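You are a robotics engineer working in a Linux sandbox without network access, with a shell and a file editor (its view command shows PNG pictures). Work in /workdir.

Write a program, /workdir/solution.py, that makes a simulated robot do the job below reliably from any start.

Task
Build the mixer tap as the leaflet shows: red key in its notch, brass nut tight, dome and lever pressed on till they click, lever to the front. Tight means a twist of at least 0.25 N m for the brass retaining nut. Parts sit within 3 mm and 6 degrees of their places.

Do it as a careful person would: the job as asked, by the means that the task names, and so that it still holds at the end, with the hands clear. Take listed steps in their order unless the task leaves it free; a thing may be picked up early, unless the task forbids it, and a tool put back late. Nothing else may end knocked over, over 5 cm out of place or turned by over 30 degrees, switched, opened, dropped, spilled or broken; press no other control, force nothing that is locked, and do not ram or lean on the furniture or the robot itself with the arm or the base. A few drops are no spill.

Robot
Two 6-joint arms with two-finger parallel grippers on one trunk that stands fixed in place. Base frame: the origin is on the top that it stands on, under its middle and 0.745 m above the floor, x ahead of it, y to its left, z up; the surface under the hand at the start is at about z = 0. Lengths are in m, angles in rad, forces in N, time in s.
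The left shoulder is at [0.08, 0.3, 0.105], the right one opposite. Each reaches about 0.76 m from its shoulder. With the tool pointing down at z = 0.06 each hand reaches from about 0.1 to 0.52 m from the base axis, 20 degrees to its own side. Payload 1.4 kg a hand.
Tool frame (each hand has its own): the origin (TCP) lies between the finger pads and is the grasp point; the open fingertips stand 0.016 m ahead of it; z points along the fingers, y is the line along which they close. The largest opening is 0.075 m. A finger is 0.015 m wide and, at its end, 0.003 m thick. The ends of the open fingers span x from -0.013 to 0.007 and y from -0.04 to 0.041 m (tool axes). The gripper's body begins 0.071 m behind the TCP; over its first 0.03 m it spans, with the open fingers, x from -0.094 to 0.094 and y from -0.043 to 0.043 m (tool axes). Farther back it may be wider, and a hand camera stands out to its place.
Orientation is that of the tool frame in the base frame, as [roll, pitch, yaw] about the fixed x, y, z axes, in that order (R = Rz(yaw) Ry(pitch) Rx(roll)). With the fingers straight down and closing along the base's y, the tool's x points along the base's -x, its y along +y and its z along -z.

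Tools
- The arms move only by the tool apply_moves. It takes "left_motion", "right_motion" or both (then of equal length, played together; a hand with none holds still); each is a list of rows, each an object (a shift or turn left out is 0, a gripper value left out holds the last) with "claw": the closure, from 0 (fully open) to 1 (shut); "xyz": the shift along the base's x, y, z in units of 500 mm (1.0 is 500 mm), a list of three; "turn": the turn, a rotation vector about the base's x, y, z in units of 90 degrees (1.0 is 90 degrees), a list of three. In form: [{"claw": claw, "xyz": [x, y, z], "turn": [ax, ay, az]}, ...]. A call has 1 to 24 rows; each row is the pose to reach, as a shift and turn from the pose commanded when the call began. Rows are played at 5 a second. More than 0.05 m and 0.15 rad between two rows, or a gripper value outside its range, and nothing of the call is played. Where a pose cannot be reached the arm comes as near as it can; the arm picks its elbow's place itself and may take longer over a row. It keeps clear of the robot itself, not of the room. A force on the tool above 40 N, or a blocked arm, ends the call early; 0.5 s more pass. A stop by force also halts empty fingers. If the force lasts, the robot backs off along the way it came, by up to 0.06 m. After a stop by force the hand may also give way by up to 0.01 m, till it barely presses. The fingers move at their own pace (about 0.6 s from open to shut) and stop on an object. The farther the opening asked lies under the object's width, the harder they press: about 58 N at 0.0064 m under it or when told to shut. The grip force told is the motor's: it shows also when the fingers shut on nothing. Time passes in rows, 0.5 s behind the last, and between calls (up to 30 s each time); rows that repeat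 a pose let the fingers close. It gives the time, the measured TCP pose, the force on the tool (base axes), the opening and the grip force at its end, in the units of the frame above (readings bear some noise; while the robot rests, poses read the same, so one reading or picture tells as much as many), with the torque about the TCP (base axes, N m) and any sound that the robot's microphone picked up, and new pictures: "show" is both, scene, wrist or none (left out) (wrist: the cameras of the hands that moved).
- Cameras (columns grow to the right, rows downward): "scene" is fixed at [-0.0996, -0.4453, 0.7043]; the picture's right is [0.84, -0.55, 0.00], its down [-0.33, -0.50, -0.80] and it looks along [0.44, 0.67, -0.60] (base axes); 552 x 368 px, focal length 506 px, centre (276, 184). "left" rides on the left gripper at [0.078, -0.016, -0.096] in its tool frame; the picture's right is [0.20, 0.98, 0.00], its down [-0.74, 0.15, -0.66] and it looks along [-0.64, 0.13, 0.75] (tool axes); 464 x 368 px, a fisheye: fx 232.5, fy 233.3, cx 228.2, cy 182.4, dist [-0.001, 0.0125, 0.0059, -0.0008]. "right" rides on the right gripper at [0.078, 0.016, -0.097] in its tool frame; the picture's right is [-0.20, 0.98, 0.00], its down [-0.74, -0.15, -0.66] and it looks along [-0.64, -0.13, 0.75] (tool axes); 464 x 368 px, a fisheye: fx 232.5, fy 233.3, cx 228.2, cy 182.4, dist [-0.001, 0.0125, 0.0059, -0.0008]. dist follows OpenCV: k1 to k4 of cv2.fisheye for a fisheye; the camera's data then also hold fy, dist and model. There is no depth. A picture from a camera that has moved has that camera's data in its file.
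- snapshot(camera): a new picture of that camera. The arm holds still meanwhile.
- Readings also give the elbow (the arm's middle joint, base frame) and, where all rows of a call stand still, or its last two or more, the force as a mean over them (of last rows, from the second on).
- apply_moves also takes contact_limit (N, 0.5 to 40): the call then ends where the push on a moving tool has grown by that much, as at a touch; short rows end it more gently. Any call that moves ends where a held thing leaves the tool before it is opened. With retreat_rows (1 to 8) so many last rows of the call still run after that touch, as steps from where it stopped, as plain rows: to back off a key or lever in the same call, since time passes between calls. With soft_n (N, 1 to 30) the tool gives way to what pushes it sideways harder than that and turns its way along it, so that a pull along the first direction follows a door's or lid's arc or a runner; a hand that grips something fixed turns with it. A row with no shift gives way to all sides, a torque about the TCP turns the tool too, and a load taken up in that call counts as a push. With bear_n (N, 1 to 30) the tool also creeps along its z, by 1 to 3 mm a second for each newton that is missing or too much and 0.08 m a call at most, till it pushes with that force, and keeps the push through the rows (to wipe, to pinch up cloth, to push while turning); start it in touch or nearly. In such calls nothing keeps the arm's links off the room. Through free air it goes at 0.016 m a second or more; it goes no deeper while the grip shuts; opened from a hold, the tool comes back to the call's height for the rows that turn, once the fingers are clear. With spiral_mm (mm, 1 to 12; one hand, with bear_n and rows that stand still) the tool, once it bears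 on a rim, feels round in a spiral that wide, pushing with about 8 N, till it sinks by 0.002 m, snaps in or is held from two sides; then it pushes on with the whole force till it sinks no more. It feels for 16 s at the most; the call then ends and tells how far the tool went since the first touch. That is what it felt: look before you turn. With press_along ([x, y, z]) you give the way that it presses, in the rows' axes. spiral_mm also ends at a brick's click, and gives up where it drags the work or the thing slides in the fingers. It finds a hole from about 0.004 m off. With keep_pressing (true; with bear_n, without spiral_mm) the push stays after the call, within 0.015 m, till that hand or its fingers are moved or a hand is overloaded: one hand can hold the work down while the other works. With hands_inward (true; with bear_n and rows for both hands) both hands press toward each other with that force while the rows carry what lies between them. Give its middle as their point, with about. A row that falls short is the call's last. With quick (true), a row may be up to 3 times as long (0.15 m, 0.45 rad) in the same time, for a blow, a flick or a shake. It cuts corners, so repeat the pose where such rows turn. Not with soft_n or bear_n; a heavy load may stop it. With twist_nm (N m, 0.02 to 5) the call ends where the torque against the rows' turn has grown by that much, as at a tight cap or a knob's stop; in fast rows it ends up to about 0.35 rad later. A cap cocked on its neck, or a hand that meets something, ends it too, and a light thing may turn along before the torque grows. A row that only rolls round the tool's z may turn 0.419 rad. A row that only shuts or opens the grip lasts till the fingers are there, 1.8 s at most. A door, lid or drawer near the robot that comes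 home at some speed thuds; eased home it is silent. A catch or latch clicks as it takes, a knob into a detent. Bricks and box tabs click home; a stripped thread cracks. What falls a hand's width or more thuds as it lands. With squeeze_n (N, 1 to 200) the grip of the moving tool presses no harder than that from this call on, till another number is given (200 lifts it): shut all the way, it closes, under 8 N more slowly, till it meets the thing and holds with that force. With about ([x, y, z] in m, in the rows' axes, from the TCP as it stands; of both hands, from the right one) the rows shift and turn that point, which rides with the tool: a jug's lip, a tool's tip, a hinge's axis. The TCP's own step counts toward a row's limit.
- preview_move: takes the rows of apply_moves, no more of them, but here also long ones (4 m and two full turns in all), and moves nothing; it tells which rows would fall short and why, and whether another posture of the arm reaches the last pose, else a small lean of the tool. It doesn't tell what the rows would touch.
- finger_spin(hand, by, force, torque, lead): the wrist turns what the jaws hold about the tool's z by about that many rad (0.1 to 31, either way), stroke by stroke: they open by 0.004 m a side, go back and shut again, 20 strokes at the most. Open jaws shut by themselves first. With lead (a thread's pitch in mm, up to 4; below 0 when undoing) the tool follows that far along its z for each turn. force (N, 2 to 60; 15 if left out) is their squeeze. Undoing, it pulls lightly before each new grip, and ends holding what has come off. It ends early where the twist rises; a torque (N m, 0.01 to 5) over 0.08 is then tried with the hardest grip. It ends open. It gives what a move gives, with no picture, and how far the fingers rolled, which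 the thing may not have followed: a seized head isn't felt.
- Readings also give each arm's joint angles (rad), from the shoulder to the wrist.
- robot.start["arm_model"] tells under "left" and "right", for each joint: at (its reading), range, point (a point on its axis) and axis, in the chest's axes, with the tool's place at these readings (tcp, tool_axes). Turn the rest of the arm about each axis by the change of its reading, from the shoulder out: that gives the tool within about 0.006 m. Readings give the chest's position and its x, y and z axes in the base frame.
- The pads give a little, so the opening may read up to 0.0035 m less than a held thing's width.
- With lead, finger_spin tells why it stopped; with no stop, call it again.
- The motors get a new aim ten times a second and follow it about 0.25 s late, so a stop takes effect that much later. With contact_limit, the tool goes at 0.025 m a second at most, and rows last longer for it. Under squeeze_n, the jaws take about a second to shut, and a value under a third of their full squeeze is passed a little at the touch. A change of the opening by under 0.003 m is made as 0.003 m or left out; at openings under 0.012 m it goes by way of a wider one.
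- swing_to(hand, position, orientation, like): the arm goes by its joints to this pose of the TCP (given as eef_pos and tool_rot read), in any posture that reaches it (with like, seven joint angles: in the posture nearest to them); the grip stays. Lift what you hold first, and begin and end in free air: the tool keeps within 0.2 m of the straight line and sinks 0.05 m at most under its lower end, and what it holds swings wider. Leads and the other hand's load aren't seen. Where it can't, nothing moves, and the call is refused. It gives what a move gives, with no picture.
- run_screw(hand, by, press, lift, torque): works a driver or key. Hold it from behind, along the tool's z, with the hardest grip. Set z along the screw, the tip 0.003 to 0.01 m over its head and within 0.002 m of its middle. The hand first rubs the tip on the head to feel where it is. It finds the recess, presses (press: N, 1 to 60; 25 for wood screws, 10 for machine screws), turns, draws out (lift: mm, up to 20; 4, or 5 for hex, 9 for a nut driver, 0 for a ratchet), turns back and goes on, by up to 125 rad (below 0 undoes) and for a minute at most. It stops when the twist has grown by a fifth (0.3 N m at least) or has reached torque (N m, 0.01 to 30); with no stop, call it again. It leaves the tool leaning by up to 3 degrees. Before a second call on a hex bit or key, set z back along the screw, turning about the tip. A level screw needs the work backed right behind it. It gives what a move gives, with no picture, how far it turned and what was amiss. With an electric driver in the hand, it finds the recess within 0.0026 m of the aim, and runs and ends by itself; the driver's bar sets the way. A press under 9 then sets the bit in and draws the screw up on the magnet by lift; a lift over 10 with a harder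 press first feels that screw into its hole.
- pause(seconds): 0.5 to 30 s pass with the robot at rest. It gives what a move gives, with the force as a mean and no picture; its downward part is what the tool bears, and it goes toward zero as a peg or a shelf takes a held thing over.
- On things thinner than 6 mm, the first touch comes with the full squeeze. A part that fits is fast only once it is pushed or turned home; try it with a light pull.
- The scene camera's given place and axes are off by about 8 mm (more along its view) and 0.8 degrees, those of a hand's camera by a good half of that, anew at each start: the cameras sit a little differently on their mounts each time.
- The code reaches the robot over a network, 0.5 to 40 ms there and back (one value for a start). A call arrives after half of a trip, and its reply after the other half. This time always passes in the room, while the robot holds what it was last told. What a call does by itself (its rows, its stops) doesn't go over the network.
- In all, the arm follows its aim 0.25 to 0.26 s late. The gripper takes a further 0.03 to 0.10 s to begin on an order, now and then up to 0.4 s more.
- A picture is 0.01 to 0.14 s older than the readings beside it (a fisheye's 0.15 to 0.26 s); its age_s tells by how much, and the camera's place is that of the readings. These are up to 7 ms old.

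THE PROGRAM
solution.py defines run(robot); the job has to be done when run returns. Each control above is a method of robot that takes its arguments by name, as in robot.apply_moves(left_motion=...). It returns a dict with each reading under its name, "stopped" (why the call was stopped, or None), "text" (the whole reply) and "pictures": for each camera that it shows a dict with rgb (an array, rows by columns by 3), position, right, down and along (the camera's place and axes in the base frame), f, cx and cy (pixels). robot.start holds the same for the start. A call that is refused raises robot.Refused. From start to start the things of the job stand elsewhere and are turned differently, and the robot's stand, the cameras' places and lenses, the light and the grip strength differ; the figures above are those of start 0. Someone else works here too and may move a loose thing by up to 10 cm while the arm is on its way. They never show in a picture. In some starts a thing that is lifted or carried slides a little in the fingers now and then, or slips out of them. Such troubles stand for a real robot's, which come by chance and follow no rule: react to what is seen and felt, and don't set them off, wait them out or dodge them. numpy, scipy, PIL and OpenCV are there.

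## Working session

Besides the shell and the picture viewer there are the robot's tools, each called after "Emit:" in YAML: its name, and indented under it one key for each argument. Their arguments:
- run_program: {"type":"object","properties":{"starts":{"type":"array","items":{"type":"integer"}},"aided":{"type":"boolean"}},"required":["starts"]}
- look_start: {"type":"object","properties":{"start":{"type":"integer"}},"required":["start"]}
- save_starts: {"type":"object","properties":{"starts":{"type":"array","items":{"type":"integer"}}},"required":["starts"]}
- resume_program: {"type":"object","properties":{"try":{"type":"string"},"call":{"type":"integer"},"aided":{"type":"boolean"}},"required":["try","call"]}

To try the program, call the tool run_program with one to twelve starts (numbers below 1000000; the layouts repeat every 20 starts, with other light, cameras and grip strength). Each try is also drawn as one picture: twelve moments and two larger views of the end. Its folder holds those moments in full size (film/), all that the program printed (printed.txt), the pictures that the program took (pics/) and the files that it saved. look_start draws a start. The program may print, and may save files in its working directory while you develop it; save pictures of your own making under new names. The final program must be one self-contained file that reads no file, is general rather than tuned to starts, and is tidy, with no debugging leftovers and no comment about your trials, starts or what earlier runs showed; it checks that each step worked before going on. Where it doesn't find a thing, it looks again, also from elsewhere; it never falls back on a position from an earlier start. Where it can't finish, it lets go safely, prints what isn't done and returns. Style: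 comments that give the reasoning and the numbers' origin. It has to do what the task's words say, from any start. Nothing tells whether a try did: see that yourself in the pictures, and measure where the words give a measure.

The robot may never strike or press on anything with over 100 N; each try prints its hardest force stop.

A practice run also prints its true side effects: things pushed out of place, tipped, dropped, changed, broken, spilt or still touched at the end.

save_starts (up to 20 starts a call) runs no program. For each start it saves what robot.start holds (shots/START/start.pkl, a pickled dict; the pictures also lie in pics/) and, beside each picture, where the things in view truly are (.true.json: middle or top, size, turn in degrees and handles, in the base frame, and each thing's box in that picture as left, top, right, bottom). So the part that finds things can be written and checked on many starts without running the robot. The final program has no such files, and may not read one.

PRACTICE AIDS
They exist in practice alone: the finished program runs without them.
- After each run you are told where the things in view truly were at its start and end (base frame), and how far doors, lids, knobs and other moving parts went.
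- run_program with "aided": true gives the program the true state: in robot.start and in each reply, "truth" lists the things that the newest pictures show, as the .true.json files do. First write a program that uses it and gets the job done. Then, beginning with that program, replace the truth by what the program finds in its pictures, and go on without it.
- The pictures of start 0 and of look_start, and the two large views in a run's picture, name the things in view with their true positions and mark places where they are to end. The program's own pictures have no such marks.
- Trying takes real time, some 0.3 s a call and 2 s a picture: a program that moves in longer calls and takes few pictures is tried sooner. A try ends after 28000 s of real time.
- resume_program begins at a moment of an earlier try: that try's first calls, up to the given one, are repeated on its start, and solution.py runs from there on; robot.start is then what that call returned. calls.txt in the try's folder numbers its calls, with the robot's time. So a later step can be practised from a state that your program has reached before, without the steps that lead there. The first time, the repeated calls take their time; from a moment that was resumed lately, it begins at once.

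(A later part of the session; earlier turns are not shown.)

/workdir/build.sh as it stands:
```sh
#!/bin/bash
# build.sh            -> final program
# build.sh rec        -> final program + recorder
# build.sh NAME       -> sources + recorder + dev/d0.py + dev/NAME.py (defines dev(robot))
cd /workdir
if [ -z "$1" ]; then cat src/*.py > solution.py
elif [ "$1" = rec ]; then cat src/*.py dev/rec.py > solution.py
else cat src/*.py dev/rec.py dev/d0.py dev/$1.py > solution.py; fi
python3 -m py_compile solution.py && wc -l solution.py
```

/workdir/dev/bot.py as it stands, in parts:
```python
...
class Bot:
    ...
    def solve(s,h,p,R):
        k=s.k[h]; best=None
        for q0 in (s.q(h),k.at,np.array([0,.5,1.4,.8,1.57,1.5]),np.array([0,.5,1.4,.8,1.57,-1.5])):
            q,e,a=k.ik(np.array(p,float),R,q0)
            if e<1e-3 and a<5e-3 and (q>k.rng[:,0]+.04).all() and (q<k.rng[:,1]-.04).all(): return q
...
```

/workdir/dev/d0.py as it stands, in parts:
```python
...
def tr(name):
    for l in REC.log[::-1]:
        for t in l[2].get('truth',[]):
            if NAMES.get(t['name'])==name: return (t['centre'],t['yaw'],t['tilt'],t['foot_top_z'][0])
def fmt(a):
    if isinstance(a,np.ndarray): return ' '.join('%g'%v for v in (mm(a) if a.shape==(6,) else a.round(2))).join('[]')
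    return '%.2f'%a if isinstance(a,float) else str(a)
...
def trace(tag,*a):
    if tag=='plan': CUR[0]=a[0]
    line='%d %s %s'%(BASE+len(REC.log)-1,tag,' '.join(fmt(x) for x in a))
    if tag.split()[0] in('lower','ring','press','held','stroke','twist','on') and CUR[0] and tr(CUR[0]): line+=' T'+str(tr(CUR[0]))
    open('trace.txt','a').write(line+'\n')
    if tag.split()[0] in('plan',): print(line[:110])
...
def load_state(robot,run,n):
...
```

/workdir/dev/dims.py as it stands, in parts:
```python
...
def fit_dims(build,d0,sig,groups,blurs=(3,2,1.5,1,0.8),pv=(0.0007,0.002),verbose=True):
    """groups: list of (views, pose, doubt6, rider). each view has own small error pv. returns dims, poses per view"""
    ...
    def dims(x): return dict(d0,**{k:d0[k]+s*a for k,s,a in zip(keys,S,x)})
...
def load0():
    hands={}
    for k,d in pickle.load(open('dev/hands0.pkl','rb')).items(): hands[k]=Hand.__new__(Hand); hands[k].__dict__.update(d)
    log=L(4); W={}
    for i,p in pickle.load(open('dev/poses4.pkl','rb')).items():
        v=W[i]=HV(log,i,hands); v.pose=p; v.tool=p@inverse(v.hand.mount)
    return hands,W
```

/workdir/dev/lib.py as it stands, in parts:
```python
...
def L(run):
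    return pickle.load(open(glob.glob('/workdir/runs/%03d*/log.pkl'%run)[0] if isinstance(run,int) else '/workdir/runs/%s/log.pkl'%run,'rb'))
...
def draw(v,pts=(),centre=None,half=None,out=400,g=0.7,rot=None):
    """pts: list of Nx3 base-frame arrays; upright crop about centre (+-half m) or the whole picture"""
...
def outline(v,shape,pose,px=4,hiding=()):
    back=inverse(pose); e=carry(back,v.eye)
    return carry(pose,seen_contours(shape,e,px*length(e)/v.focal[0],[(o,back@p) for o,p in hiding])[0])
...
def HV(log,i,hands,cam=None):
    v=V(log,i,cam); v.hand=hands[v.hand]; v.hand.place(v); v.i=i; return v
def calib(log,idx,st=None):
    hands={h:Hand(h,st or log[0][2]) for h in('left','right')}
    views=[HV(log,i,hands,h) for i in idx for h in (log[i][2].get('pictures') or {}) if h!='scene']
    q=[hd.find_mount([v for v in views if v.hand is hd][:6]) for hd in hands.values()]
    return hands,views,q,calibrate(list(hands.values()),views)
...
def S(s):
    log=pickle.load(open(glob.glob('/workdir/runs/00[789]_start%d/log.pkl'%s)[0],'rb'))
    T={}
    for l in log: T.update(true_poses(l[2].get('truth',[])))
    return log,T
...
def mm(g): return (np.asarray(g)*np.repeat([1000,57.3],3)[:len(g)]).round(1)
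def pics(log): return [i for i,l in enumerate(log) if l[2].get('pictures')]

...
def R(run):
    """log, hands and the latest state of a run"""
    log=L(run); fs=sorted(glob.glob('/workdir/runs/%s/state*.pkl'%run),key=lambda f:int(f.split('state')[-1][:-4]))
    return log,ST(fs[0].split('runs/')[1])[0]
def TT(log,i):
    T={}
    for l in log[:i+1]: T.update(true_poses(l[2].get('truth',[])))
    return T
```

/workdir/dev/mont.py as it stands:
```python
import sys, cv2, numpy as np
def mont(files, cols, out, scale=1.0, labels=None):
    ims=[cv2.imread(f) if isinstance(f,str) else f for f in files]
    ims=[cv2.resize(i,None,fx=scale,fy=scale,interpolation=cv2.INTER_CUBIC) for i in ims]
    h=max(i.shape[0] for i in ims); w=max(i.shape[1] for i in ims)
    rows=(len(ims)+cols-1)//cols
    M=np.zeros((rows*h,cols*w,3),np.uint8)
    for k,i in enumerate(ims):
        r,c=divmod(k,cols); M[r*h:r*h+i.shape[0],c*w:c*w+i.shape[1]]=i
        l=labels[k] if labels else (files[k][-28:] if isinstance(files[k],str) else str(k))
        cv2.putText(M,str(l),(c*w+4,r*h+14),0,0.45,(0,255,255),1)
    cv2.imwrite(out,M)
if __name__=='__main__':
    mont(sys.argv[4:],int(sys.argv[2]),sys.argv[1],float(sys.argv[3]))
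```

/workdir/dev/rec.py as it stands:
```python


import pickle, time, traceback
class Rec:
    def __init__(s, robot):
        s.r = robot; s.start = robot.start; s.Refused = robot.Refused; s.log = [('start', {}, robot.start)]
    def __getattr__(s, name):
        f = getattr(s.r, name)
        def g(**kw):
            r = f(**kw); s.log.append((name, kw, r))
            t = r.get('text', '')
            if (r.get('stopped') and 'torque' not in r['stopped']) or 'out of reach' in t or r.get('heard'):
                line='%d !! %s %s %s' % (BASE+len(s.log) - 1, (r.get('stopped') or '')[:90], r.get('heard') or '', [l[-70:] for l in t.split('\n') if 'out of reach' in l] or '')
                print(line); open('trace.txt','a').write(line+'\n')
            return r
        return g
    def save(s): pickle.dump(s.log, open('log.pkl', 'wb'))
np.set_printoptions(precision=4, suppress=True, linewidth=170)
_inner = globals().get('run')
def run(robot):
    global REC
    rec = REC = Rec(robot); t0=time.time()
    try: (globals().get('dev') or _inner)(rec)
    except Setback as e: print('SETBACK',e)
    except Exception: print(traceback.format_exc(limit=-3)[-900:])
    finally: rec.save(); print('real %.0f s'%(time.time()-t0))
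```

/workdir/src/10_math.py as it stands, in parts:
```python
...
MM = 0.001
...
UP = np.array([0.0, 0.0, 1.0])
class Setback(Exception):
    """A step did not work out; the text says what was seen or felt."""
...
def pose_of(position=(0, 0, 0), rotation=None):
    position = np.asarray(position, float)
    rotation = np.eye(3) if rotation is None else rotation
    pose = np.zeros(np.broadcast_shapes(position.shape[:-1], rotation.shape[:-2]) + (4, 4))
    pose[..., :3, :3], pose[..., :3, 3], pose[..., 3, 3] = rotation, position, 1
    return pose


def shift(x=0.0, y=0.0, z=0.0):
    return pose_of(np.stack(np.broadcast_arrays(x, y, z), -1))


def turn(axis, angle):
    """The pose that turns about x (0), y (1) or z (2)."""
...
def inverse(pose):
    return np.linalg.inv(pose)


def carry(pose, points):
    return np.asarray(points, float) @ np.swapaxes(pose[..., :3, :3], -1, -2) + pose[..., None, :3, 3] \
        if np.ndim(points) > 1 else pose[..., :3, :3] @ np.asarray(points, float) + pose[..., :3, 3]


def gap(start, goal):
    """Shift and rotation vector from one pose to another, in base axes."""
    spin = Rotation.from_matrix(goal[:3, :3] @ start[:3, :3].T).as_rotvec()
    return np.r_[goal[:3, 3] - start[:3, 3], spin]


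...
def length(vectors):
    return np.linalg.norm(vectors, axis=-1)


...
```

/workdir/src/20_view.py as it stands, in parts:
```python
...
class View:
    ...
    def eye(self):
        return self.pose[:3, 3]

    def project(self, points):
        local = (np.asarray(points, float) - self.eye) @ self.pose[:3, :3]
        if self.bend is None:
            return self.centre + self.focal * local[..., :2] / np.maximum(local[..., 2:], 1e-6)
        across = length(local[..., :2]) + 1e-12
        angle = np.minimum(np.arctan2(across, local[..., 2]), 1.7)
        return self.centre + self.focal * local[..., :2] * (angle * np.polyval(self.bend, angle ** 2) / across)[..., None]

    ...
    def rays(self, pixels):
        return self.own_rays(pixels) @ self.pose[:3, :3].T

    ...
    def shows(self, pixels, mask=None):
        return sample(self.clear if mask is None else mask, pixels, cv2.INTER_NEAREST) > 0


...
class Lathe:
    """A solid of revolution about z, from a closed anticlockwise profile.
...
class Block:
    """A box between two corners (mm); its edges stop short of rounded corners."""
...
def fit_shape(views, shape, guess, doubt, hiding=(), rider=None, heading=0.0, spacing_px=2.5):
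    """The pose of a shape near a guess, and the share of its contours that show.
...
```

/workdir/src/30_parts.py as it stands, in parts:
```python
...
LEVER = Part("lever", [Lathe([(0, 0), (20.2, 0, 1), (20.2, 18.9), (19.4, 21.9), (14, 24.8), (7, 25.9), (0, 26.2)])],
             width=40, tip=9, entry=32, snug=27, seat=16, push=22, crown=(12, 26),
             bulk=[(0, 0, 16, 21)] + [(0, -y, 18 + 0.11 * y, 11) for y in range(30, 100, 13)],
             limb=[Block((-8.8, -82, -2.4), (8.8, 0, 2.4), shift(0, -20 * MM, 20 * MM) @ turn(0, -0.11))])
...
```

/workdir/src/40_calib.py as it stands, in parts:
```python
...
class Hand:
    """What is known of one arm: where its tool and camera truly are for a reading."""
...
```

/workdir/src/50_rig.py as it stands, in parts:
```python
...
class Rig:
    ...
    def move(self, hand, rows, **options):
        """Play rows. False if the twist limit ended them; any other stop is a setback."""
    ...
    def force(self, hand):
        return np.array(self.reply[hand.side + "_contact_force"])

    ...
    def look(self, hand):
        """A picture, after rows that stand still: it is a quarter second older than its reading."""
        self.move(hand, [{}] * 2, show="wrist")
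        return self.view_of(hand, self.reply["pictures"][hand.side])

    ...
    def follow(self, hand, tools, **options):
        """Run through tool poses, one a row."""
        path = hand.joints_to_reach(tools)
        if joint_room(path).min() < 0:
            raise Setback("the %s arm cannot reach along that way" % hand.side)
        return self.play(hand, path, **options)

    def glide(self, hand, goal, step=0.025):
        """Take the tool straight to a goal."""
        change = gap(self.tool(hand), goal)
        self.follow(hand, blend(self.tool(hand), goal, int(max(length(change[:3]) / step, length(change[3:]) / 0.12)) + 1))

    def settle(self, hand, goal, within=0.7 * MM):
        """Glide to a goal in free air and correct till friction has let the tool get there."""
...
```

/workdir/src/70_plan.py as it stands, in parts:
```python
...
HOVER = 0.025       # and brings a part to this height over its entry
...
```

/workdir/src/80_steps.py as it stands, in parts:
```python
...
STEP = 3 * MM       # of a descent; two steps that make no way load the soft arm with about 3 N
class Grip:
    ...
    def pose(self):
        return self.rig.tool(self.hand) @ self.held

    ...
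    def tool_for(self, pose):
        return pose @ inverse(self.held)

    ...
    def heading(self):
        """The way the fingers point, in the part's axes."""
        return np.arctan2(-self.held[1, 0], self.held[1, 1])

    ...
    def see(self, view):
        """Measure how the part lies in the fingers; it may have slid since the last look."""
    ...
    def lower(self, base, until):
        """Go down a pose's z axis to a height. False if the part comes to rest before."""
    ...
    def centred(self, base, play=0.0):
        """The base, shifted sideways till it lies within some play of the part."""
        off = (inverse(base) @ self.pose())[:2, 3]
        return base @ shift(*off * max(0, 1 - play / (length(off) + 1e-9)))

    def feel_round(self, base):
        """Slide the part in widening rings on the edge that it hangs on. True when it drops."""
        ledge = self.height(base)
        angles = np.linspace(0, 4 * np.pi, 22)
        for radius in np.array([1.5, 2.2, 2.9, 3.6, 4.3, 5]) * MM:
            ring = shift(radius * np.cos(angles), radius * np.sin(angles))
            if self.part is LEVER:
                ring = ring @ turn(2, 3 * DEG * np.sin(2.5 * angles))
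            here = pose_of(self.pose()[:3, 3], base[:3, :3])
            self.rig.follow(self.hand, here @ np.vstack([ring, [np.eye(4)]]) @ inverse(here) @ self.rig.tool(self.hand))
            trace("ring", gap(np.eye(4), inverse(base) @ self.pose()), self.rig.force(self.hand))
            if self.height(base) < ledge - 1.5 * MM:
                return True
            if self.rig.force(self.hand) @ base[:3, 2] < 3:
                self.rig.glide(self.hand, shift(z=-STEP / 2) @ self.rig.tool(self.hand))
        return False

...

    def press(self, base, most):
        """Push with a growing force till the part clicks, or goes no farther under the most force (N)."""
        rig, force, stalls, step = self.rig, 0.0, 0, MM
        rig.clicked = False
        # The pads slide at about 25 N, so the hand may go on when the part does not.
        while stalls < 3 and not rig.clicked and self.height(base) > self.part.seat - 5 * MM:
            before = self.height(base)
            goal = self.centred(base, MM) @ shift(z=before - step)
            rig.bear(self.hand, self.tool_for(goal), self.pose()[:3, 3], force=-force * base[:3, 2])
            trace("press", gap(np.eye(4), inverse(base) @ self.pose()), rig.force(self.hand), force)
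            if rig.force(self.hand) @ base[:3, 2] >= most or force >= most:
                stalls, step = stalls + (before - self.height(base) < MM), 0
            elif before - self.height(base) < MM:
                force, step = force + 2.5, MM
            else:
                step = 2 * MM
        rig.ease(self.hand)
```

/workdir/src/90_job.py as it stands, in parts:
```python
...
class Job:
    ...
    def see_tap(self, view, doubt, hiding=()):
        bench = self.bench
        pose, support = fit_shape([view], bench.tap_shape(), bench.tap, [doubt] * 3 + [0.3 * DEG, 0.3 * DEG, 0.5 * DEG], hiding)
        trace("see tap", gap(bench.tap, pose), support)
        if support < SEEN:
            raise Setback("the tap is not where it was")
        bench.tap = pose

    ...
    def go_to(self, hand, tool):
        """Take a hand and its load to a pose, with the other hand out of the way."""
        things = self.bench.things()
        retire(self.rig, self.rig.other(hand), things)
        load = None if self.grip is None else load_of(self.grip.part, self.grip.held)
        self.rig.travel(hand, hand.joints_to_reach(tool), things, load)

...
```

View /workdir/viz/a.png

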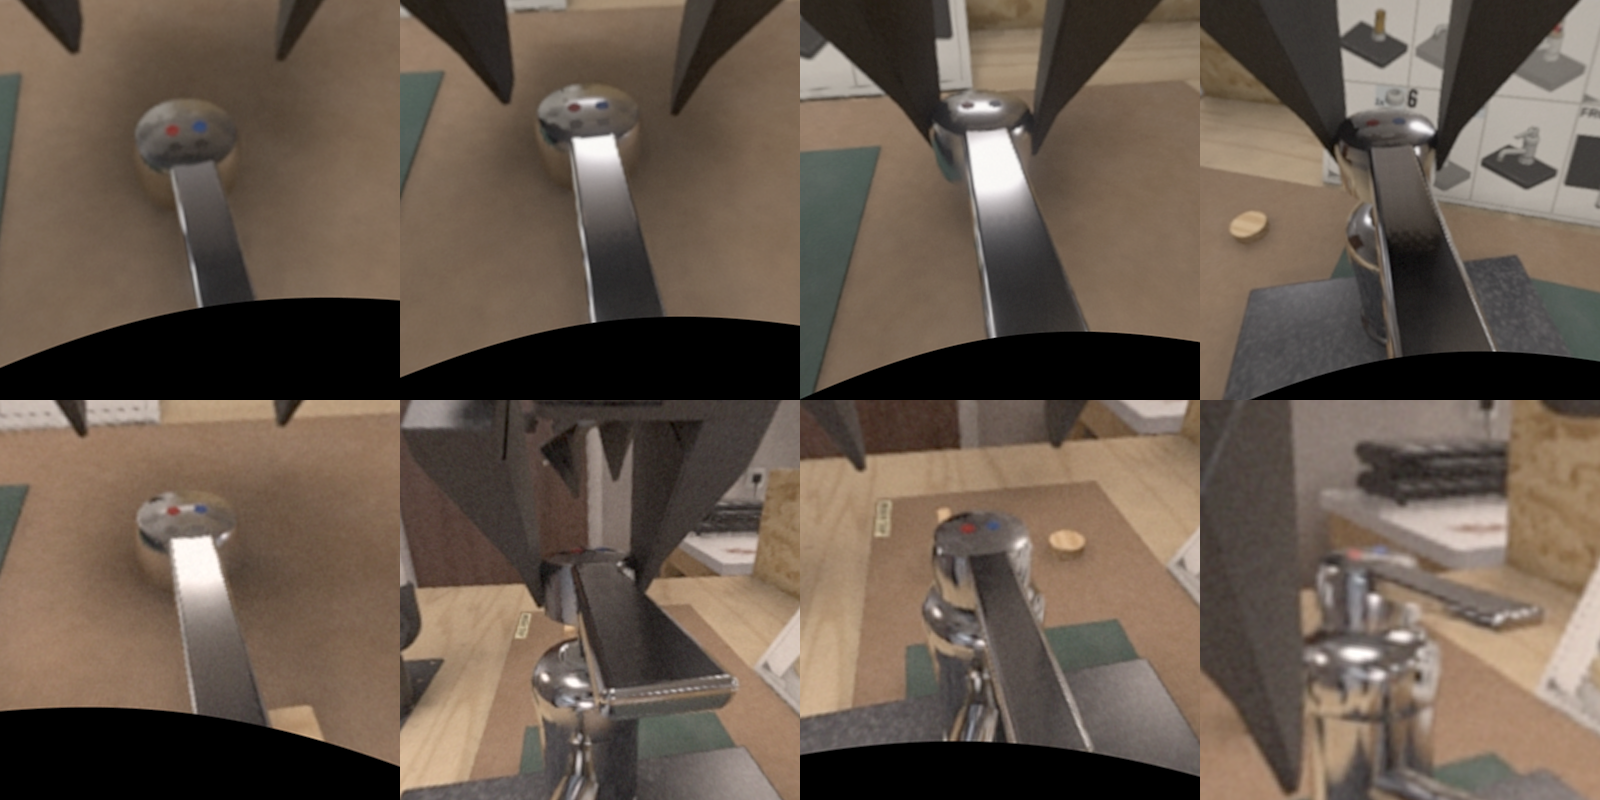

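```bash
cd /workdir; grep -h spiral dev/m*.py dev/e*.py | cut -c1-220; cat > dev/x1.py <<'E'
def aim(job,yaw):
    rig,bench,grip=job.rig,job.bench,job.grip; part,hand=grip.part,grip.hand
    over=lambda h: grip.tool_for(bench.tap @ turn(2, yaw) @ shift(z=part.entry + h))
    if abs(grip.height(bench.tap)-part.entry)>0.03 or length((grip.pose()-bench.tap)[:2,3])>0.02: job.go_to(hand, over(HOVER))
    for doubt, height in ((3 * MM, 0.012), (1.5 * MM, 0.005)):
        view = rig.look(hand); grip.see(view); job.see_tap(view, doubt, [(part.shape, grip.pose())]); rig.settle(hand, over(height))
    return bench.tap@turn(2,yaw)
def st(grip,base): return fmt(gap(np.eye(4), inverse(base) @ grip.pose()))+' F'+fmt(grip.rig.force(grip.hand))
def dev(robot):
    job,more=load_state(robot,RUN,CALL); rig,grip=job.rig,job.grip; part,hand=grip.part,grip.hand
    base=aim(job,more[0])
    for off in ((2.5,0),(0,2.5),(-2.5,0),(0,-2.5)):
        b=base@shift(off[0]*MM,off[1]*MM)
        rig.settle(hand,grip.tool_for(b@shift(z=part.entry+0.004)))
        ok=grip.lower(b,part.snug); print(off,ok,st(grip,base))
        if not ok:
            t=rig.reply['time_s']
            rig.move(hand,[{}]*3,bear_n=3,spiral_mm=5,press_along=[0,0,-1])
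            print('   %.0fs'%(rig.reply['time_s']-t),st(grip,base),[l[:160] for l in rig.reply['text'].split('\n') if 'spiral' in l or 'touch' in l],tr(part.name)[1:])
        here=grip.centred(base)
        while grip.height(base)<part.entry+0.006: rig.glide(hand,grip.tool_for(here@shift(z=grip.height(base)+0.006)))
        old=grip.held; grip.see(rig.look(hand)); print('   slid',fmt(gap(old,grip.held)))
E
(echo "RUN,CALL='023_start2',47"; cat dev/x1.py) > dev/x.py; ./build.sh x
```

```text
    r=rig.call('apply_moves',left_motion=[{}]*2,bear_n=12,spiral_mm=4,press_along=list(-b.tap[:3,2]))
    press(rig,b,g,bear_n=12,spiral_mm=4); robot.snapshot(camera='left')
    press(rig,b,g,bear_n=25,spiral_mm=4); rig.look(h)
    press(rig,b,g,bear_n=12,spiral_mm=4); rig.look(h)
1752 solution.py
```

Emit:
resume_program:
  try: "023_start2"
  call: 47
  aided: true

```text
start 2: the program ran to its end; ended at 199 s after 77 calls; force stops 0; side effects: tap spout is still touched; picture: runs/024_start2/film.png
truly, at the start (base frame, m): granite offcut with the tap body middle [0.277, 0.084, 0.078], turned 2.0 degrees; swivel spout middle [0.415, 0.421, 0.034], turned 94.0 degrees; tap cartridge middle [0.431, -0.067, 0.043], turned -99.0 degrees; brass retaining nut middle [0.405, -0.19, 0.016], turned -90.0 degrees; chrome dome middle [0.305, -0.19, 0.023], turned -90.0 degrees; tap lever middle [0.294, -0.1, 0.025], turned -90.0 degrees; tap kit board middle [0.335, 0.11, 0.032], turned -90.0 degrees; mixer tap leaflet middle [0.599, 0.114, 0.133], turned -88.0 degrees
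truly, at the end (base frame, m): granite offcut with the tap body middle [0.277, 0.084, 0.078], turned 2.0 degrees; swivel spout middle [0.293, 0.044, 0.195], turned 11.0 degrees; tap cartridge middle [0.431, -0.067, 0.043], turned -99.0 degrees; brass retaining nut middle [0.405, -0.19, 0.016], turned -90.0 degrees; chrome dome middle [0.305, -0.19, 0.023], turned -90.0 degrees; tap lever middle [0.294, -0.1, 0.025], turned -90.0 degrees; tap kit board middle [0.335, 0.11, 0.032], turned -90.0 degrees; mixer tap leaflet middle [0.599, 0.114, 0.133], turned -88.0 degrees
(2.5, 0) False [4.3 0.1 1.1 -0.5 -0.6 0.1] F[-0.2 0 -0.6]
   14s [2.4 -7.5 -8.3 -2.8 -3.8 -1.4] F[-0.2 0.6 7] ['the left tool went since the first touch: [-0.003, -0.0053, -0.009]'] (9.0, 13, 0.093)
   slid [5.4 -0.1 -3.5 0.5 10.7 1]
(0, 2.5) True [-1.2 2 -7.2 -0.1 0 -0.4] F[3.5 -1.8 0.3]
   slid [0.1 -0.1 -0.1 -0.1 0.2 0.1]
(-2.5, 0) False [-2.1 -1 0.4 -0.5 -0.4 0.1] F[0.2 -0.8 -0.4]
   18s [-1.5 -0.5 -72.9 -5.4 -2.6 -0.5] F[1.4 -1.4 -2] ['the left tool went since the first touch: [0.0005, 0.0029, -0.0738]'] (10.0, 1, 0.071)
   slid [4.9 0 -0.5 0.1 3.1 0.1]
(0, -2.5) False [1.3 -3.9 0.8 -0.4 -0.5 -0.2] F[-2 0.9 -4.1]
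   17s [1.2 -3.1 -1.1 -5 -3.3 -0.6] F[-1.9 -1.3 5.1] ['the left tool went since the first touch: [-0.0027, 0.0025, -0.0014]'] (10.0, 1, 0.138)
   slid [0.9 0 -1.2 -0 0.9 0.1]
real 265 s
```

```bash
cd /workdir
python3 - <<'E'
p='src/80_steps.py'; s=open(p).read()
a=s.index('    def feel_round'); b=s.index('    def press(')
s=s[:a]+'''    def feel_about(self, base):
        """Dab the part on the edge that it hangs on, at the likeliest spots first. True when it drops in.

        Sliding it would not do: the arm is too soft to overcome the friction.
        """
        ledge = self.height(base)
        spots = np.stack(np.meshgrid(*[np.arange(-5, 5.1, 0.25) * MM] * 2), -1).reshape(-1, 2)
        # The camera judges worst along its line of sight.
        chance = np.exp(-0.5 * ((spots @ turn(2, self.heading())[:2, :2] / [2 * MM, 1.2 * MM]) ** 2).sum(1))
        for _ in range(40):
            here = (inverse(base) @ self.pose())[:3, 3]
            chance *= 1 - 0.7 * np.exp(-0.5 * (length(spots - here[:2]) / (0.7 * MM)) ** 2)
            spot = np.r_[spots[chance.argmax()], here[2]]
            # The lift also takes up what the command lies below the part.
            way = np.array([here, spot, spot, spot, spot]) + np.outer([3, 3, 3, 1.2, 0], STEP * UP)
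            self.rig.follow(self.hand, self.tool_for(base @ pose_of(way)))
            trace("dab", gap(np.eye(4), inverse(base) @ self.pose()), self.rig.force(self.hand), spot[:2] / MM)
            if self.height(base) < ledge - 2 * MM:
                return True
        return False

    def slide_in(self, base):
        """Lower the part till it is past every edge; returns where its way turned out to be."""
        for _ in range(4):
            if self.lower(base, self.part.snug):
                return base
            if not self.feel_about(base):
                break
            base = self.centred(base)
        raise Setback("the %s hangs on an edge, %.0f mm over its seat"
                      % (self.part.name, (self.height(base) - self.part.seat) / MM))

'''+s[b:]
open(p,'w').write(s)
p='dev/x1.py'; s=open(p).read()
a=s.index("            rig.move(hand,[{}]*3,bear_n"); b=s.index("        here=grip.centred")
s=s[:a]+'''            n=len(robot.log); r=grip.feel_about(base)
            print('   ',r,len(robot.log)-n,st(grip,base),tr(part.name)[1:])
'''+s[b:]
s=s.replace("print('   slid',fmt(gap(old,grip.held)))","trace('slid',gap(old,grip.held))")
open(p,'w').write(s)
p='dev/d0.py'; s=open(p).read(); s=s.replace("'ring'","'dab'"); open(p,'w').write(s)
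E
(echo "RUN,CALL='023_start2',47"; cat dev/x1.py) > dev/x.py; ./build.sh x
```

```text
1756 solution.py
```

Emit:
resume_program:
  try: "023_start2"
  call: 47
  aided: true

```text
start 2: the program ran to its end; ended at 141 s after 58 calls; force stops 0; side effects: tap spout is still touched; picture: runs/025_start2/film.png
truly, at the start (base frame, m): granite offcut with the tap body middle [0.277, 0.084, 0.078], turned 2.0 degrees; swivel spout middle [0.415, 0.421, 0.034], turned 94.0 degrees; tap cartridge middle [0.431, -0.067, 0.043], turned -99.0 degrees; brass retaining nut middle [0.405, -0.19, 0.016], turned -90.0 degrees; chrome dome middle [0.305, -0.19, 0.023], turned -90.0 degrees; tap lever middle [0.294, -0.1, 0.025], turned -90.0 degrees; tap kit board middle [0.335, 0.11, 0.032], turned -90.0 degrees; mixer tap leaflet middle [0.599, 0.114, 0.133], turned -88.0 degrees
truly, at the end (base frame, m): granite offcut with the tap body middle [0.277, 0.084, 0.078], turned 2.0 degrees; swivel spout middle [0.278, 0.047, 0.199], turned 2.0 degrees; tap cartridge middle [0.431, -0.067, 0.043], turned -99.0 degrees; brass retaining nut middle [0.405, -0.19, 0.016], turned -90.0 degrees; chrome dome middle [0.305, -0.19, 0.023], turned -90.0 degrees; tap lever middle [0.294, -0.1, 0.025], turned -90.0 degrees; tap kit board middle [0.335, 0.11, 0.032], turned -90.0 degrees; mixer tap leaflet middle [0.599, 0.114, 0.133], turned -88.0 degrees
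(2.5, 0) False [4.4 -1.1 1.2 -0.5 -0.5 0.1] F[1.2 0.5 -0.5]
    True 1 [-2.2 2 -1.7 0.4 0.6 -0.2] F[1 0.9 0.2] (4.0, 1, 0.139)
(0, 2.5) False [0.9 0.8 0.6 -0.5 -0.6 -0.1] F[0.1 0.5 -0.5]
    True 1 [-2.6 0.8 -5.9 0.8 1.3 -0.3] F[3.8 -0.9 1.5] (3.0, 2, 0.132)
(-2.5, 0) True [-1.9 0.4 -8.8 0.2 -0.1 0.1] F[0.3 0.5 -3.2]
(0, -2.5) False [-1 -3.2 0.6 -0.5 -0.4 -0.2] F[-0.6 0.9 -0.4]
    True 1 [-0.7 1.4 -3.7 0.7 1 0.2] F[0.6 -0.5 -1.6] (3.0, 2, 0.134)
real 106 s
```

```bash
cd /workdir; grep -E "dab|slid" runs/025_start2/trace.txt | cut -c1-130 | head -50
```

```text
64 dab [-2.2 2 -1.7 0.4 0.6 -0.2] [1 0.9 0.2] [0 0] T([0.281, 0.049, 0.186], 4.0, 1, 0.139)
68 slid [3.6 0.1 -1.9 -2.1 6.5 -3.4]
76 dab [-2.6 0.8 -5.9 0.8 1.3 -0.3] [3.8 -0.9 1.5] [0 -0.5] T([0.279, 0.047, 0.181], 3.0, 2, 0.132)
80 slid [0.1 0 -0 -0.1 0.2 -0.1]
92 slid [0.1 0.1 -0.1 -0 0.3 0]
101 dab [-0.7 1.4 -3.7 0.7 1 0.2] [0.6 -0.5 -1.6] [0 0] T([0.279, 0.047, 0.183], 3.0, 2, 0.134)
105 slid [0.2 -0 -0.1 -0.1 0.2 -0.1]
```

```bash
cd /workdir; grep -E "held" runs/025_start2/trace.txt | cut -c1-130 | head -8;  cat > /tmp/a.py <<'E'
exec(open('/workdir/dev/lib.py').read())
log=L('025_start2')
for i in range(0,24):
    r=log[i][2]; print(i+47,r['time_s'],r['left_gripper_width'],r['left_grip_force'],r['left_eef_pos'][2],[ (t['centre'][2],t['tilt']) for t in r.get('truth',[]) if 'spout' in t['name']],end=' | ')
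E
python3 /tmp/a.py
```

```text
49 held [6.9 0 -2.6 -1.3 11.4 -3.2] 0.28 0.70 T([0.285, 0.053, 0.194], 8.0, 13, 0.125)
53 held [0.2 0 -0.3 -0.1 0.1 -0.1] 0.62 0.63 T([0.28, 0.046, 0.201], 3.0, 0, 0.155)
68 held [3.6 0.1 -1.9 -2.1 6.5 -3.4] 0.54 0.69 T([0.283, 0.049, 0.191], 7.0, 7, 0.133)
80 held [0.1 0 -0 -0.1 0.2 -0.1] 0.72 0.73 T([0.277, 0.047, 0.198], 3.0, 1, 0.151)
92 held [0.1 0.1 -0.1 -0 0.3 0] 0.73 0.74 T([0.275, 0.045, 0.196], 2.0, 0, 0.149)
105 held [0.2 -0 -0.1 -0.1 0.2 -0.1] 0.73 0.75 T([0.278, 0.047, 0.199], 2.0, 1, 0.153)
47 88.6 0.0515 54.5 0.1015 [(0.074, 21)] | 48 93.3 0.0512 53.5 0.2167 [(0.196, 13)] | 49 94.3 0.0512 53.2 0.2156 [(0.194, 13)] | 50 95.8 0.0512 52.6 0.2043 [(0.196, 1)] | 51 96.7 0.0512 53.2 0.2057 [(0.198, 0)] | 52 97.4 0.0512 53.4 0.2079 [(0.201, 0)] | 53 98.3 0.0512 52.7 0.2079 [(0.201, 0)] | 54 99.3 0.0512 53.2 0.2007 [(0.193, 1)] | 55 100.1 0.0512 53.0 0.2019 [(0.195, 1)] | 56 100.8 0.0512 52.8 0.2024 [(0.195, 1)] | 57 101.5 0.0512 53.0 0.2012 [(0.194, 1)] | 58 102.2 0.0512 52.7 0.2001 [(0.193, 0)] | 59 103.0 0.0512 52.5 0.1992 [(0.192, 0)] | 60 103.7 0.0512 52.8 0.1999 [(0.193, 0)] | 61 104.4 0.0512 53.1 0.1977 [(0.19, 1)] | 62 105.2 0.0512 52.5 0.1976 [(0.19, 1)] | 63 105.9 0.0512 53.4 0.1973 [(0.19, 1)] | 64 107.4 0.0512 52.8 0.194 [(0.186, 1)] | 65 108.2 0.0512 52.9 0.1951 [(0.186, 1)] | 66 108.9 0.0507 51.3 0.2008 [(0.184, 7)] | 67 109.6 0.0507 51.4 0.2081 [(0.191, 7)] | 68 110.5 0.0507 51.3 0.2081 [(0.191, 7)] | 69 111.6 0.0507 51.5 0.2001 [(0.19, 1)] | 70 112.3 0.0507 51.4 0.2007 [(0.191, 1)] | 
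```

```bash
cd /workdir; cat > /tmp/a.py <<'E'
exec(open('/workdir/dev/dims.py').read())
hands,W=load0()
log4=L(4); T0=S(0)[1]
ims=[]
c=carry(T0['lever'],(0,-0.035,0.015))
vs=sorted([v for v in W.values() if v.shows(v.project(c[None]))[0] and length(v.eye-c)<0.25],key=lambda v:length(v.eye-c))
print([(v.i,round(length(v.eye-c),2),round(np.degrees(np.arctan2(*(v.eye-c)[1::-1])))) for v in vs])
for v in vs[:8]:
    p,s=fit_shape([v],LEVER.shape,T0['lever'],[.003,.003,.003,0,0,.03])
    ims.append(draw(v,[outline(v,LEVER.shape,p,6)],carry(p,(0,-0.035,0.015)),0.07,400))
while len(ims)<8: ims.append(ims[0]*0)
cv2.imwrite('viz/a.png',np.vstack([np.hstack(ims[:4]),np.hstack(ims[4:])]))
E
python3 /tmp/a.py
```

```text
Traceback (most recent call last):
  File "/tmp/a.py", line 2, in <module>
    hands,W=load0()
            ~~~~~^^
  File "<string>", line 49, in load0
  File "<string>", line 39, in HV
  File "/workdir/src/40_calib.py", line 60, in place
    view.tool = self.true_tool(view.reading)
                ~~~~~~~~~~~~~~^^^^^^^^^^^^^^
  File "/workdir/src/40_calib.py", line 51, in true_tool
    return self.true_links(joints_for(self.foot, reading))[-1]
           ~~~~~~~~~~~~~~~^^^^^^^^^^^^^^^^^^^^^^^^^^^^^^^^
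  File "/workdir/src/40_calib.py", line 48, in true_links
    return [self.base @ frame for frame in links(self.foot, joints + self.joint_error(joints))]
                                                                     ~~~~~~~~~~~~~~~~^^^^^^^^
  File "/workdir/src/40_calib.py", line 45, in joint_error
    return self.offsets + self.give * (weight_torques(joints) - self.effort)
                          ^^^^^^^^^
AttributeError: 'Hand' object has no attribute 'give'
```

View /workdir/viz/a.png

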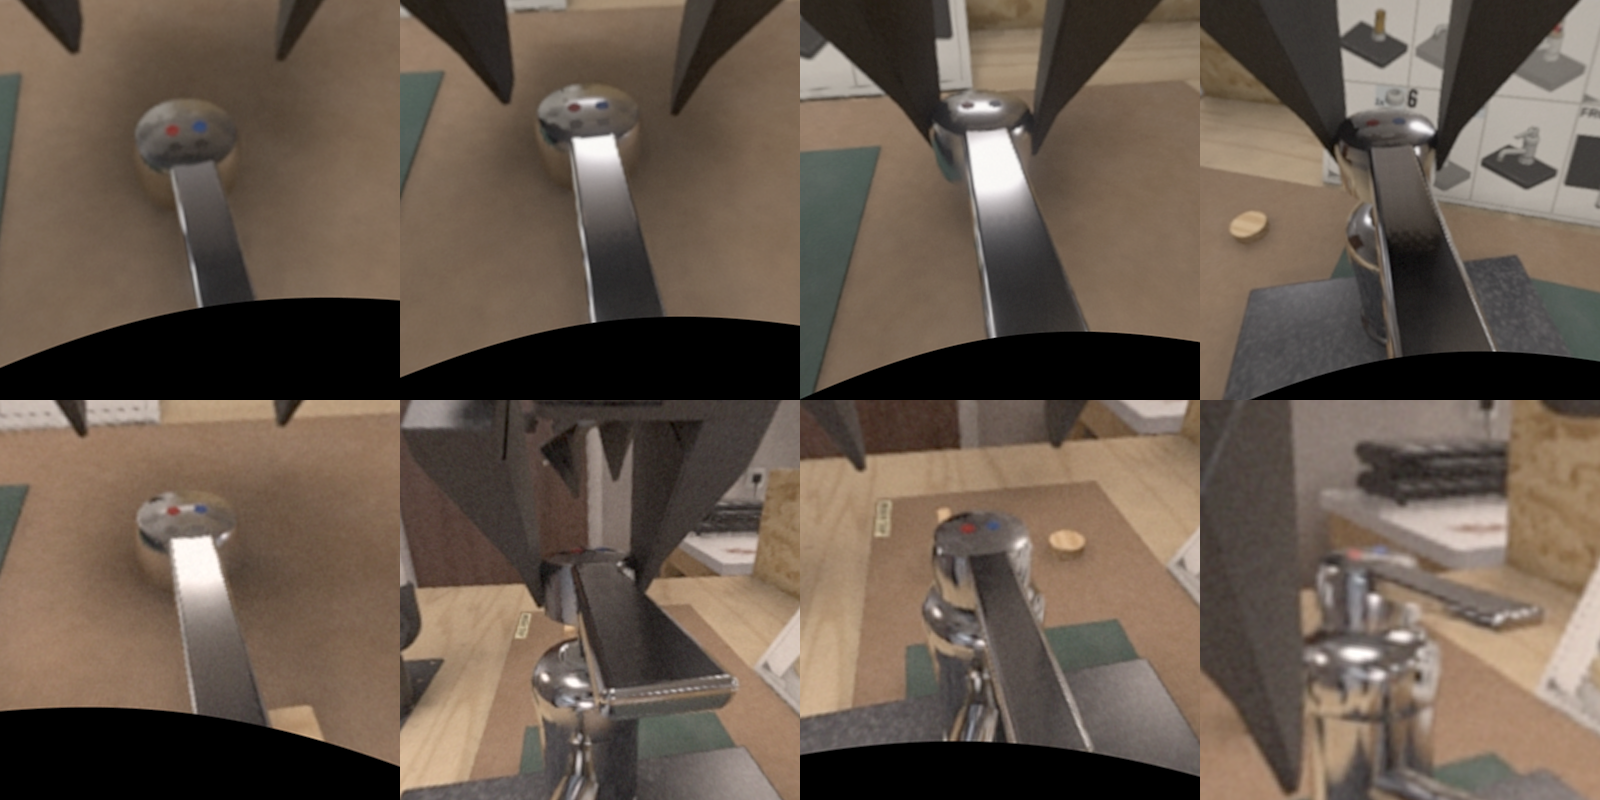

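```bash
cd /workdir; cat >> dev/dims.py <<'E'
def load0():
    import os
    log=L(4); idx=pics(log); f='/workdir/dev/cache/r4.pkl'
    if not os.path.exists(f):
        hands,views,q,n=calib(log,idx); print(q,n,len(views))
        pickle.dump(({k:h.__dict__ for k,h in hands.items()},[v.pose for v in views]),open(f,'wb'))
    hd,poses=pickle.load(open(f,'rb')); hands={k:Hand(k,log[0][2]) for k in hd}
    for k in hd: hands[k].__dict__.update(hd[k])
    views=[HV(log,i,hands,h) for i in idx for h in log[i][2]['pictures'] if h!='scene']
    for v,p in zip(views,poses): v.pose=p; v.tool=p@inverse(v.hand.mount)
    return hands,dict(enumerate(views))
E
python3 /tmp/a.py
```

```text
[np.float64(0.6207532021820621), np.float64(0.6526544851584304)] 4161 29
[(70, np.float64(0.15), -154), (73, np.float64(0.15), 130), (76, np.float64(0.16), -83), (64, np.float64(0.16), -156), (52, np.float64(0.17), -81), (81, np.float64(0.19), 179), (61, np.float64(0.2), -126), (84, np.float64(0.22), 156), (67, np.float64(0.22), -96), (58, np.float64(0.23), -65)]
```

View /workdir/viz/a.png

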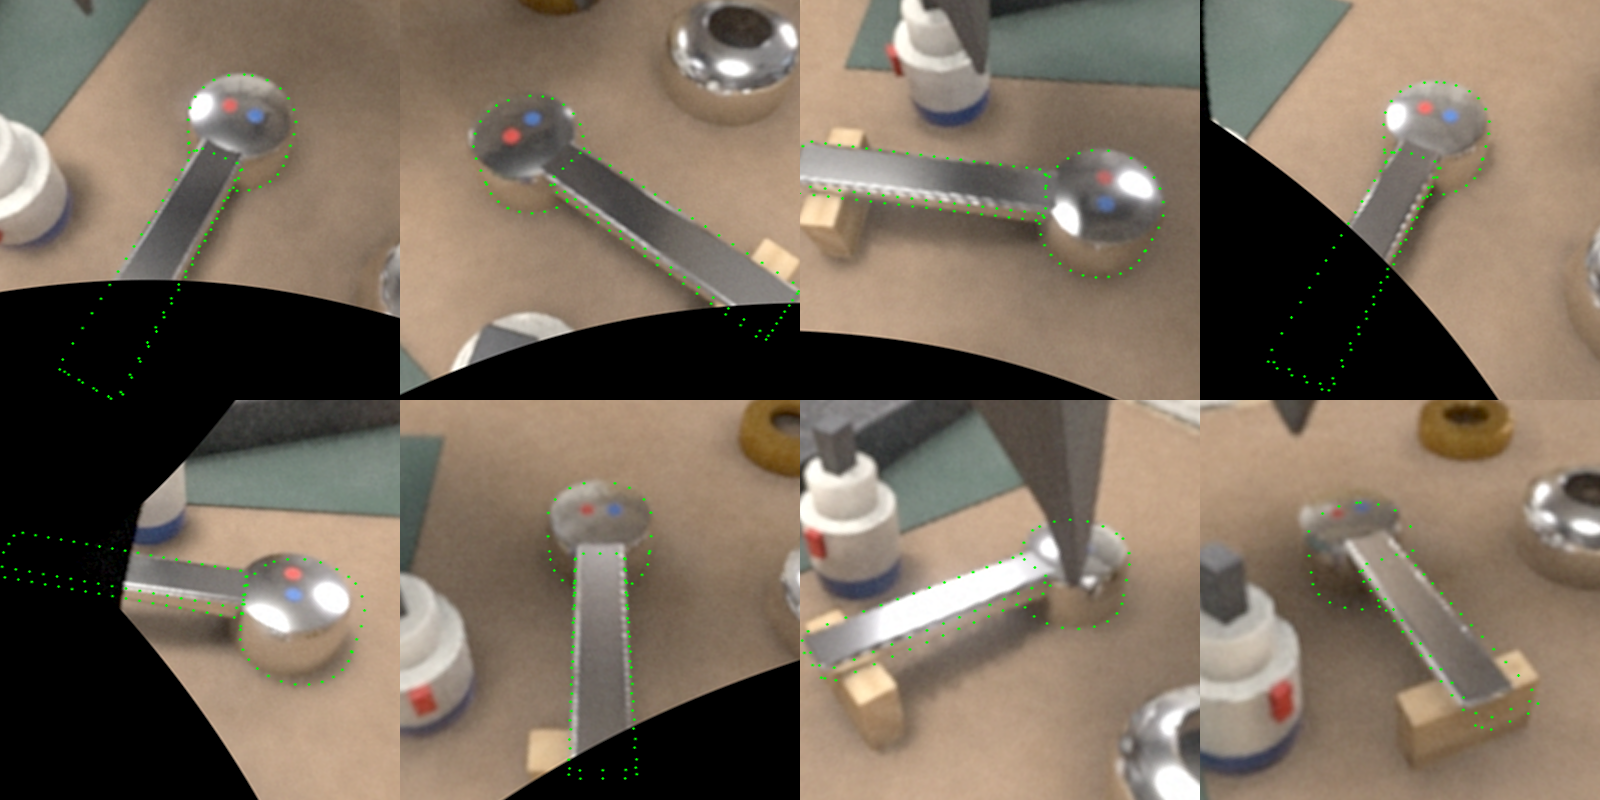

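```bash
cd /workdir; cat > dev/lev.py <<'E'
exec(open('/workdir/dev/dims.py').read())
def dots(v,c):
    """red and blue blob centres near 3-D point c"""
    u=v.project(c[None])[0]; R=int(0.022*v.focal[0]/length(v.eye-c)); x0,y0=int(u[0])-R,int(u[1])-R
    if x0<0 or y0<0 or x0+2*R>464 or y0+2*R>368: return None
    im=cv2.GaussianBlur(v.rgb.astype(np.float32),(0,0),1)[y0:y0+2*R,x0:x0+2*R]; r,g,b=np.moveaxis(im,-1,0); s=im.mean(-1)+20; o=[]
    for m in ((r-g-np.abs(g-b))/s,(b-r)/s):
        j,i=np.unravel_index(m.argmax(),m.shape); Y,X=np.indices(m.shape); w=np.maximum(m-m.max()*.5,0)*(np.hypot(X-i,Y-j)<R/4)
        if m.max()<.12: return None
        o.append([x0+(w*X).sum()/w.sum(),y0+(w*Y).sum()/w.sum()])
    return np.array(o)
hands,W=load0(); T0=S(0)[1]
G=[[[v for v in W.values() if v.i in (70,73,76,64,52,81,84,67,58)],T0['lever']]]
for run,idx in (('023_start0',(394,396,400)),('023_start0',(436,439,445)),('023_start2',(391,394,400))):
    log,hands=R(run); G.append([[HV(log,i,hands) for i in idx],TT(log,idx[0])['lever']])
for g in G:
    D=[(v,dots(v,carry(g[1],(0,0,0.026)))) for v in g[0]]; D=[(v,d) for v,d in D if d is not None]; P=[]
    for k in (0,1):
        A=sum(np.eye(3)-np.outer(v.rays(d[k]),v.rays(d[k])) for v,d in D); b=sum((np.eye(3)-np.outer(v.rays(d[k]),v.rays(d[k])))@v.eye for v,d in D); P.append(np.linalg.solve(A,b))
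    P=np.array(P); print(len(D),mm(carry(inverse(g[1]),P[0])),mm(carry(inverse(g[1]),P[1])),'res',np.round([np.abs(v.project(P)-d).max() for v,d in D],1))
    g[1]=shift(*(P.mean(0)-carry(g[1],(0,0,0.026))))@g[1]
def build(d):
    hub=Lathe([(0,0),(d['r'],0,1),(d['r'],d['h1']),(d['r']-.8,d['h2']),(14,d['h3']),(7,25.7),(0,26)])
    B=shift(0,-20*MM,d['z']*MM)@turn(0,-d['s']/82)
    return [hub,Block((-d['w1'],-d['l'],-d['t']),(d['w1'],0,d['t']),B),Block((-d['w2'],-d['l']-d['w2']+d['w1'],-d['t2']),(d['w2'],0,d['t2']),B)]+\
       [Lathe([(0,0),(d['dr'],0),(d['dr'],1,1),(0,1)],shift(s*d['dx']*MM,d['dy']*MM,25*MM)) for s in(-1,1)]
d0=dict(r=20,h1=18.9,h2=21.9,h3=24.5,z=20,s=9,w1=7.5,w2=9,t=2.5,t2=1,l=80,dr=2.8,dx=5.5,dy=0)
if __name__=='__main__':
    gs=[(g[0],g[1],[.002,.002,.002,.005,.005,.02]) for g in G]
    for run,i in (('023_start2',432),('023_start2',454),('023_start0',461),('023_start0',450)):
        log,hands=R(run); v=HV(log,i,hands); T=TT(log,i)['lever']; d=dots(v,carry(T,(0,0,.026)))
        if d is None: T=fit_shape([v],build(d0),T,[.003,.003,.003,.03,.02,.02])[0]
        else:
            c=carry(T,(0,0,.026)); T=shift(*(v.eye+v.rays(d.mean(0))*length(c-v.eye)-c))@T
        gs.append(([v],T,[.002,.002,.002,.03,.01,.02]))
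    D,P,VS=fit_dims(build,d0,{'*':1,'r':.3,'s':2,'l':2,'dy':.01},gs,blurs=(2,1.5,1.2,1,0.8,0.8))
    ims=[draw(v,[outline(v,build(D),p,6)],carry(p,(0,-0.025,0.015)),0.055,400) for v,p in zip(VS,P)]
    ims=[ims[k] for k in (0,2,3,7,10,-4,-3,-2)]
    cv2.imwrite('viz/a.png',np.vstack([np.hstack(ims[:4]),np.hstack(ims[4:])]))
E
python3 dev/lev.py
```

```text
8 [-6.   1.1 27.2] [ 4.   1.1 27.1] res [0.8 0.9 0.8 0.6 0.9 0.4 0.8 0.3]
2 [-4.6  3.4 25. ] [ 5.8  3.5 24.9] res [0.1 0.1]
2 [-5.3 -0.1 27.6] [ 4.7 -0.  27.5] res [0.8 0.9]
1 [ -14.  -134.   107.5] [ -14.  -134.   107.5] res [0.]
r=20.23(0.07) h1=18.31(0.29) h2=23.56(0.08) h3=24.70(0.09) z=19.29(0.11) s=7.25(0.25) w1=7.42(0.02) w2=8.67(0.03) t=2.71(0.04) t2=0.91(0.03) l=80.49(0.26) dr=2.34(0.04) dx=5.11(0.05) dy=-0.00(0.01) support [0.31 0.4  0.51 0.37 0.5  0.51 0.45 0.59 0.55 0.55 0.59 0.53 0.44 0.54 0.56 0.79 0.47 0.64 0.46 0.46]
```

View /workdir/viz/a.png

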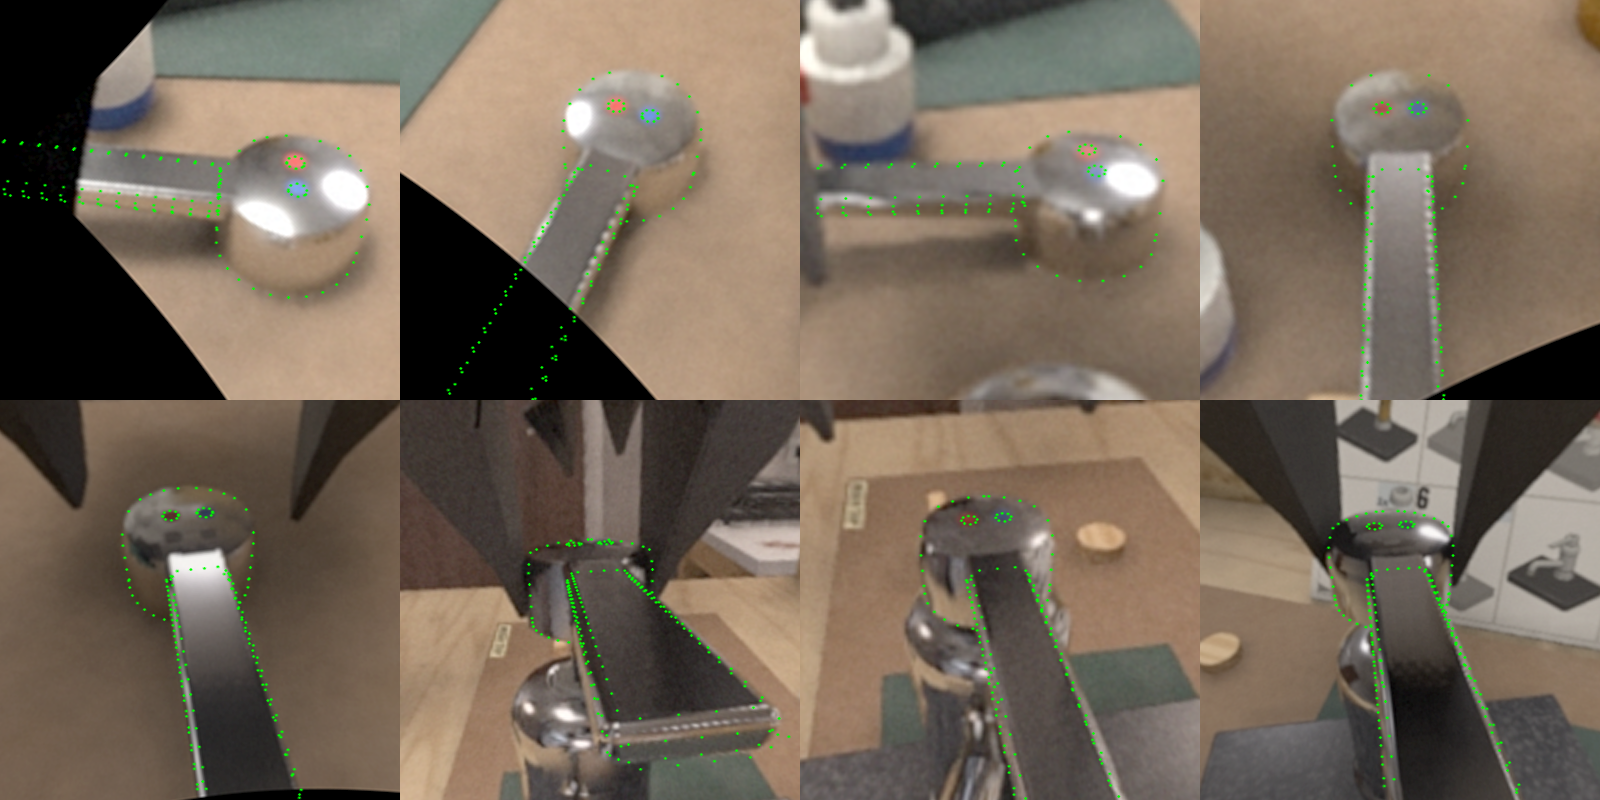

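```bash
cd /workdir; python3 - <<'E'
p='dev/lev.py'; s=open(p).read()
s=s.replace("(d['w1'],0,d['t'])","(d['w1'],d['j'],d['t'])").replace("(d['w2'],0,d['t2'])","(d['w2'],6,d['t2'])")
s=s.replace("d0=dict(r=20,h1=18.9,h2=21.9,h3=24.5,z=20,s=9,w1=7.5,w2=9,t=2.5,t2=1,l=80,dr=2.8,dx=5.5,dy=0)","d0=dict(r=20.2,h1=18.5,h2=22,h3=24.7,z=21.5,s=7,w1=7.5,w2=8.8,t=2.5,t2=1,l=80,dr=2.4,dx=5.1,dy=0,j=3)")
open(p,'w').write(s)
E
python3 dev/lev.py | tail -2
```

```text
1 [ -14.  -134.   107.5] [ -14.  -134.   107.5] res [0.]
r=20.33(0.07) h1=17.72(0.22) h2=23.45(0.09) h3=25.03(0.10) z=21.77(0.10) s=5.27(0.24) w1=7.30(0.02) w2=8.45(0.02) t=2.30(0.04) t2=0.51(0.03) l=80.27(0.26) dr=2.46(0.04) dx=5.17(0.06) dy=-0.00(0.01) j=4.23(0.14) support [0.47 0.48 0.46 0.52 0.52 0.51 0.57 0.56 0.6  0.58 0.64 0.58 0.49 0.6  0.59 0.76 0.46 0.61 0.5  0.49]
```

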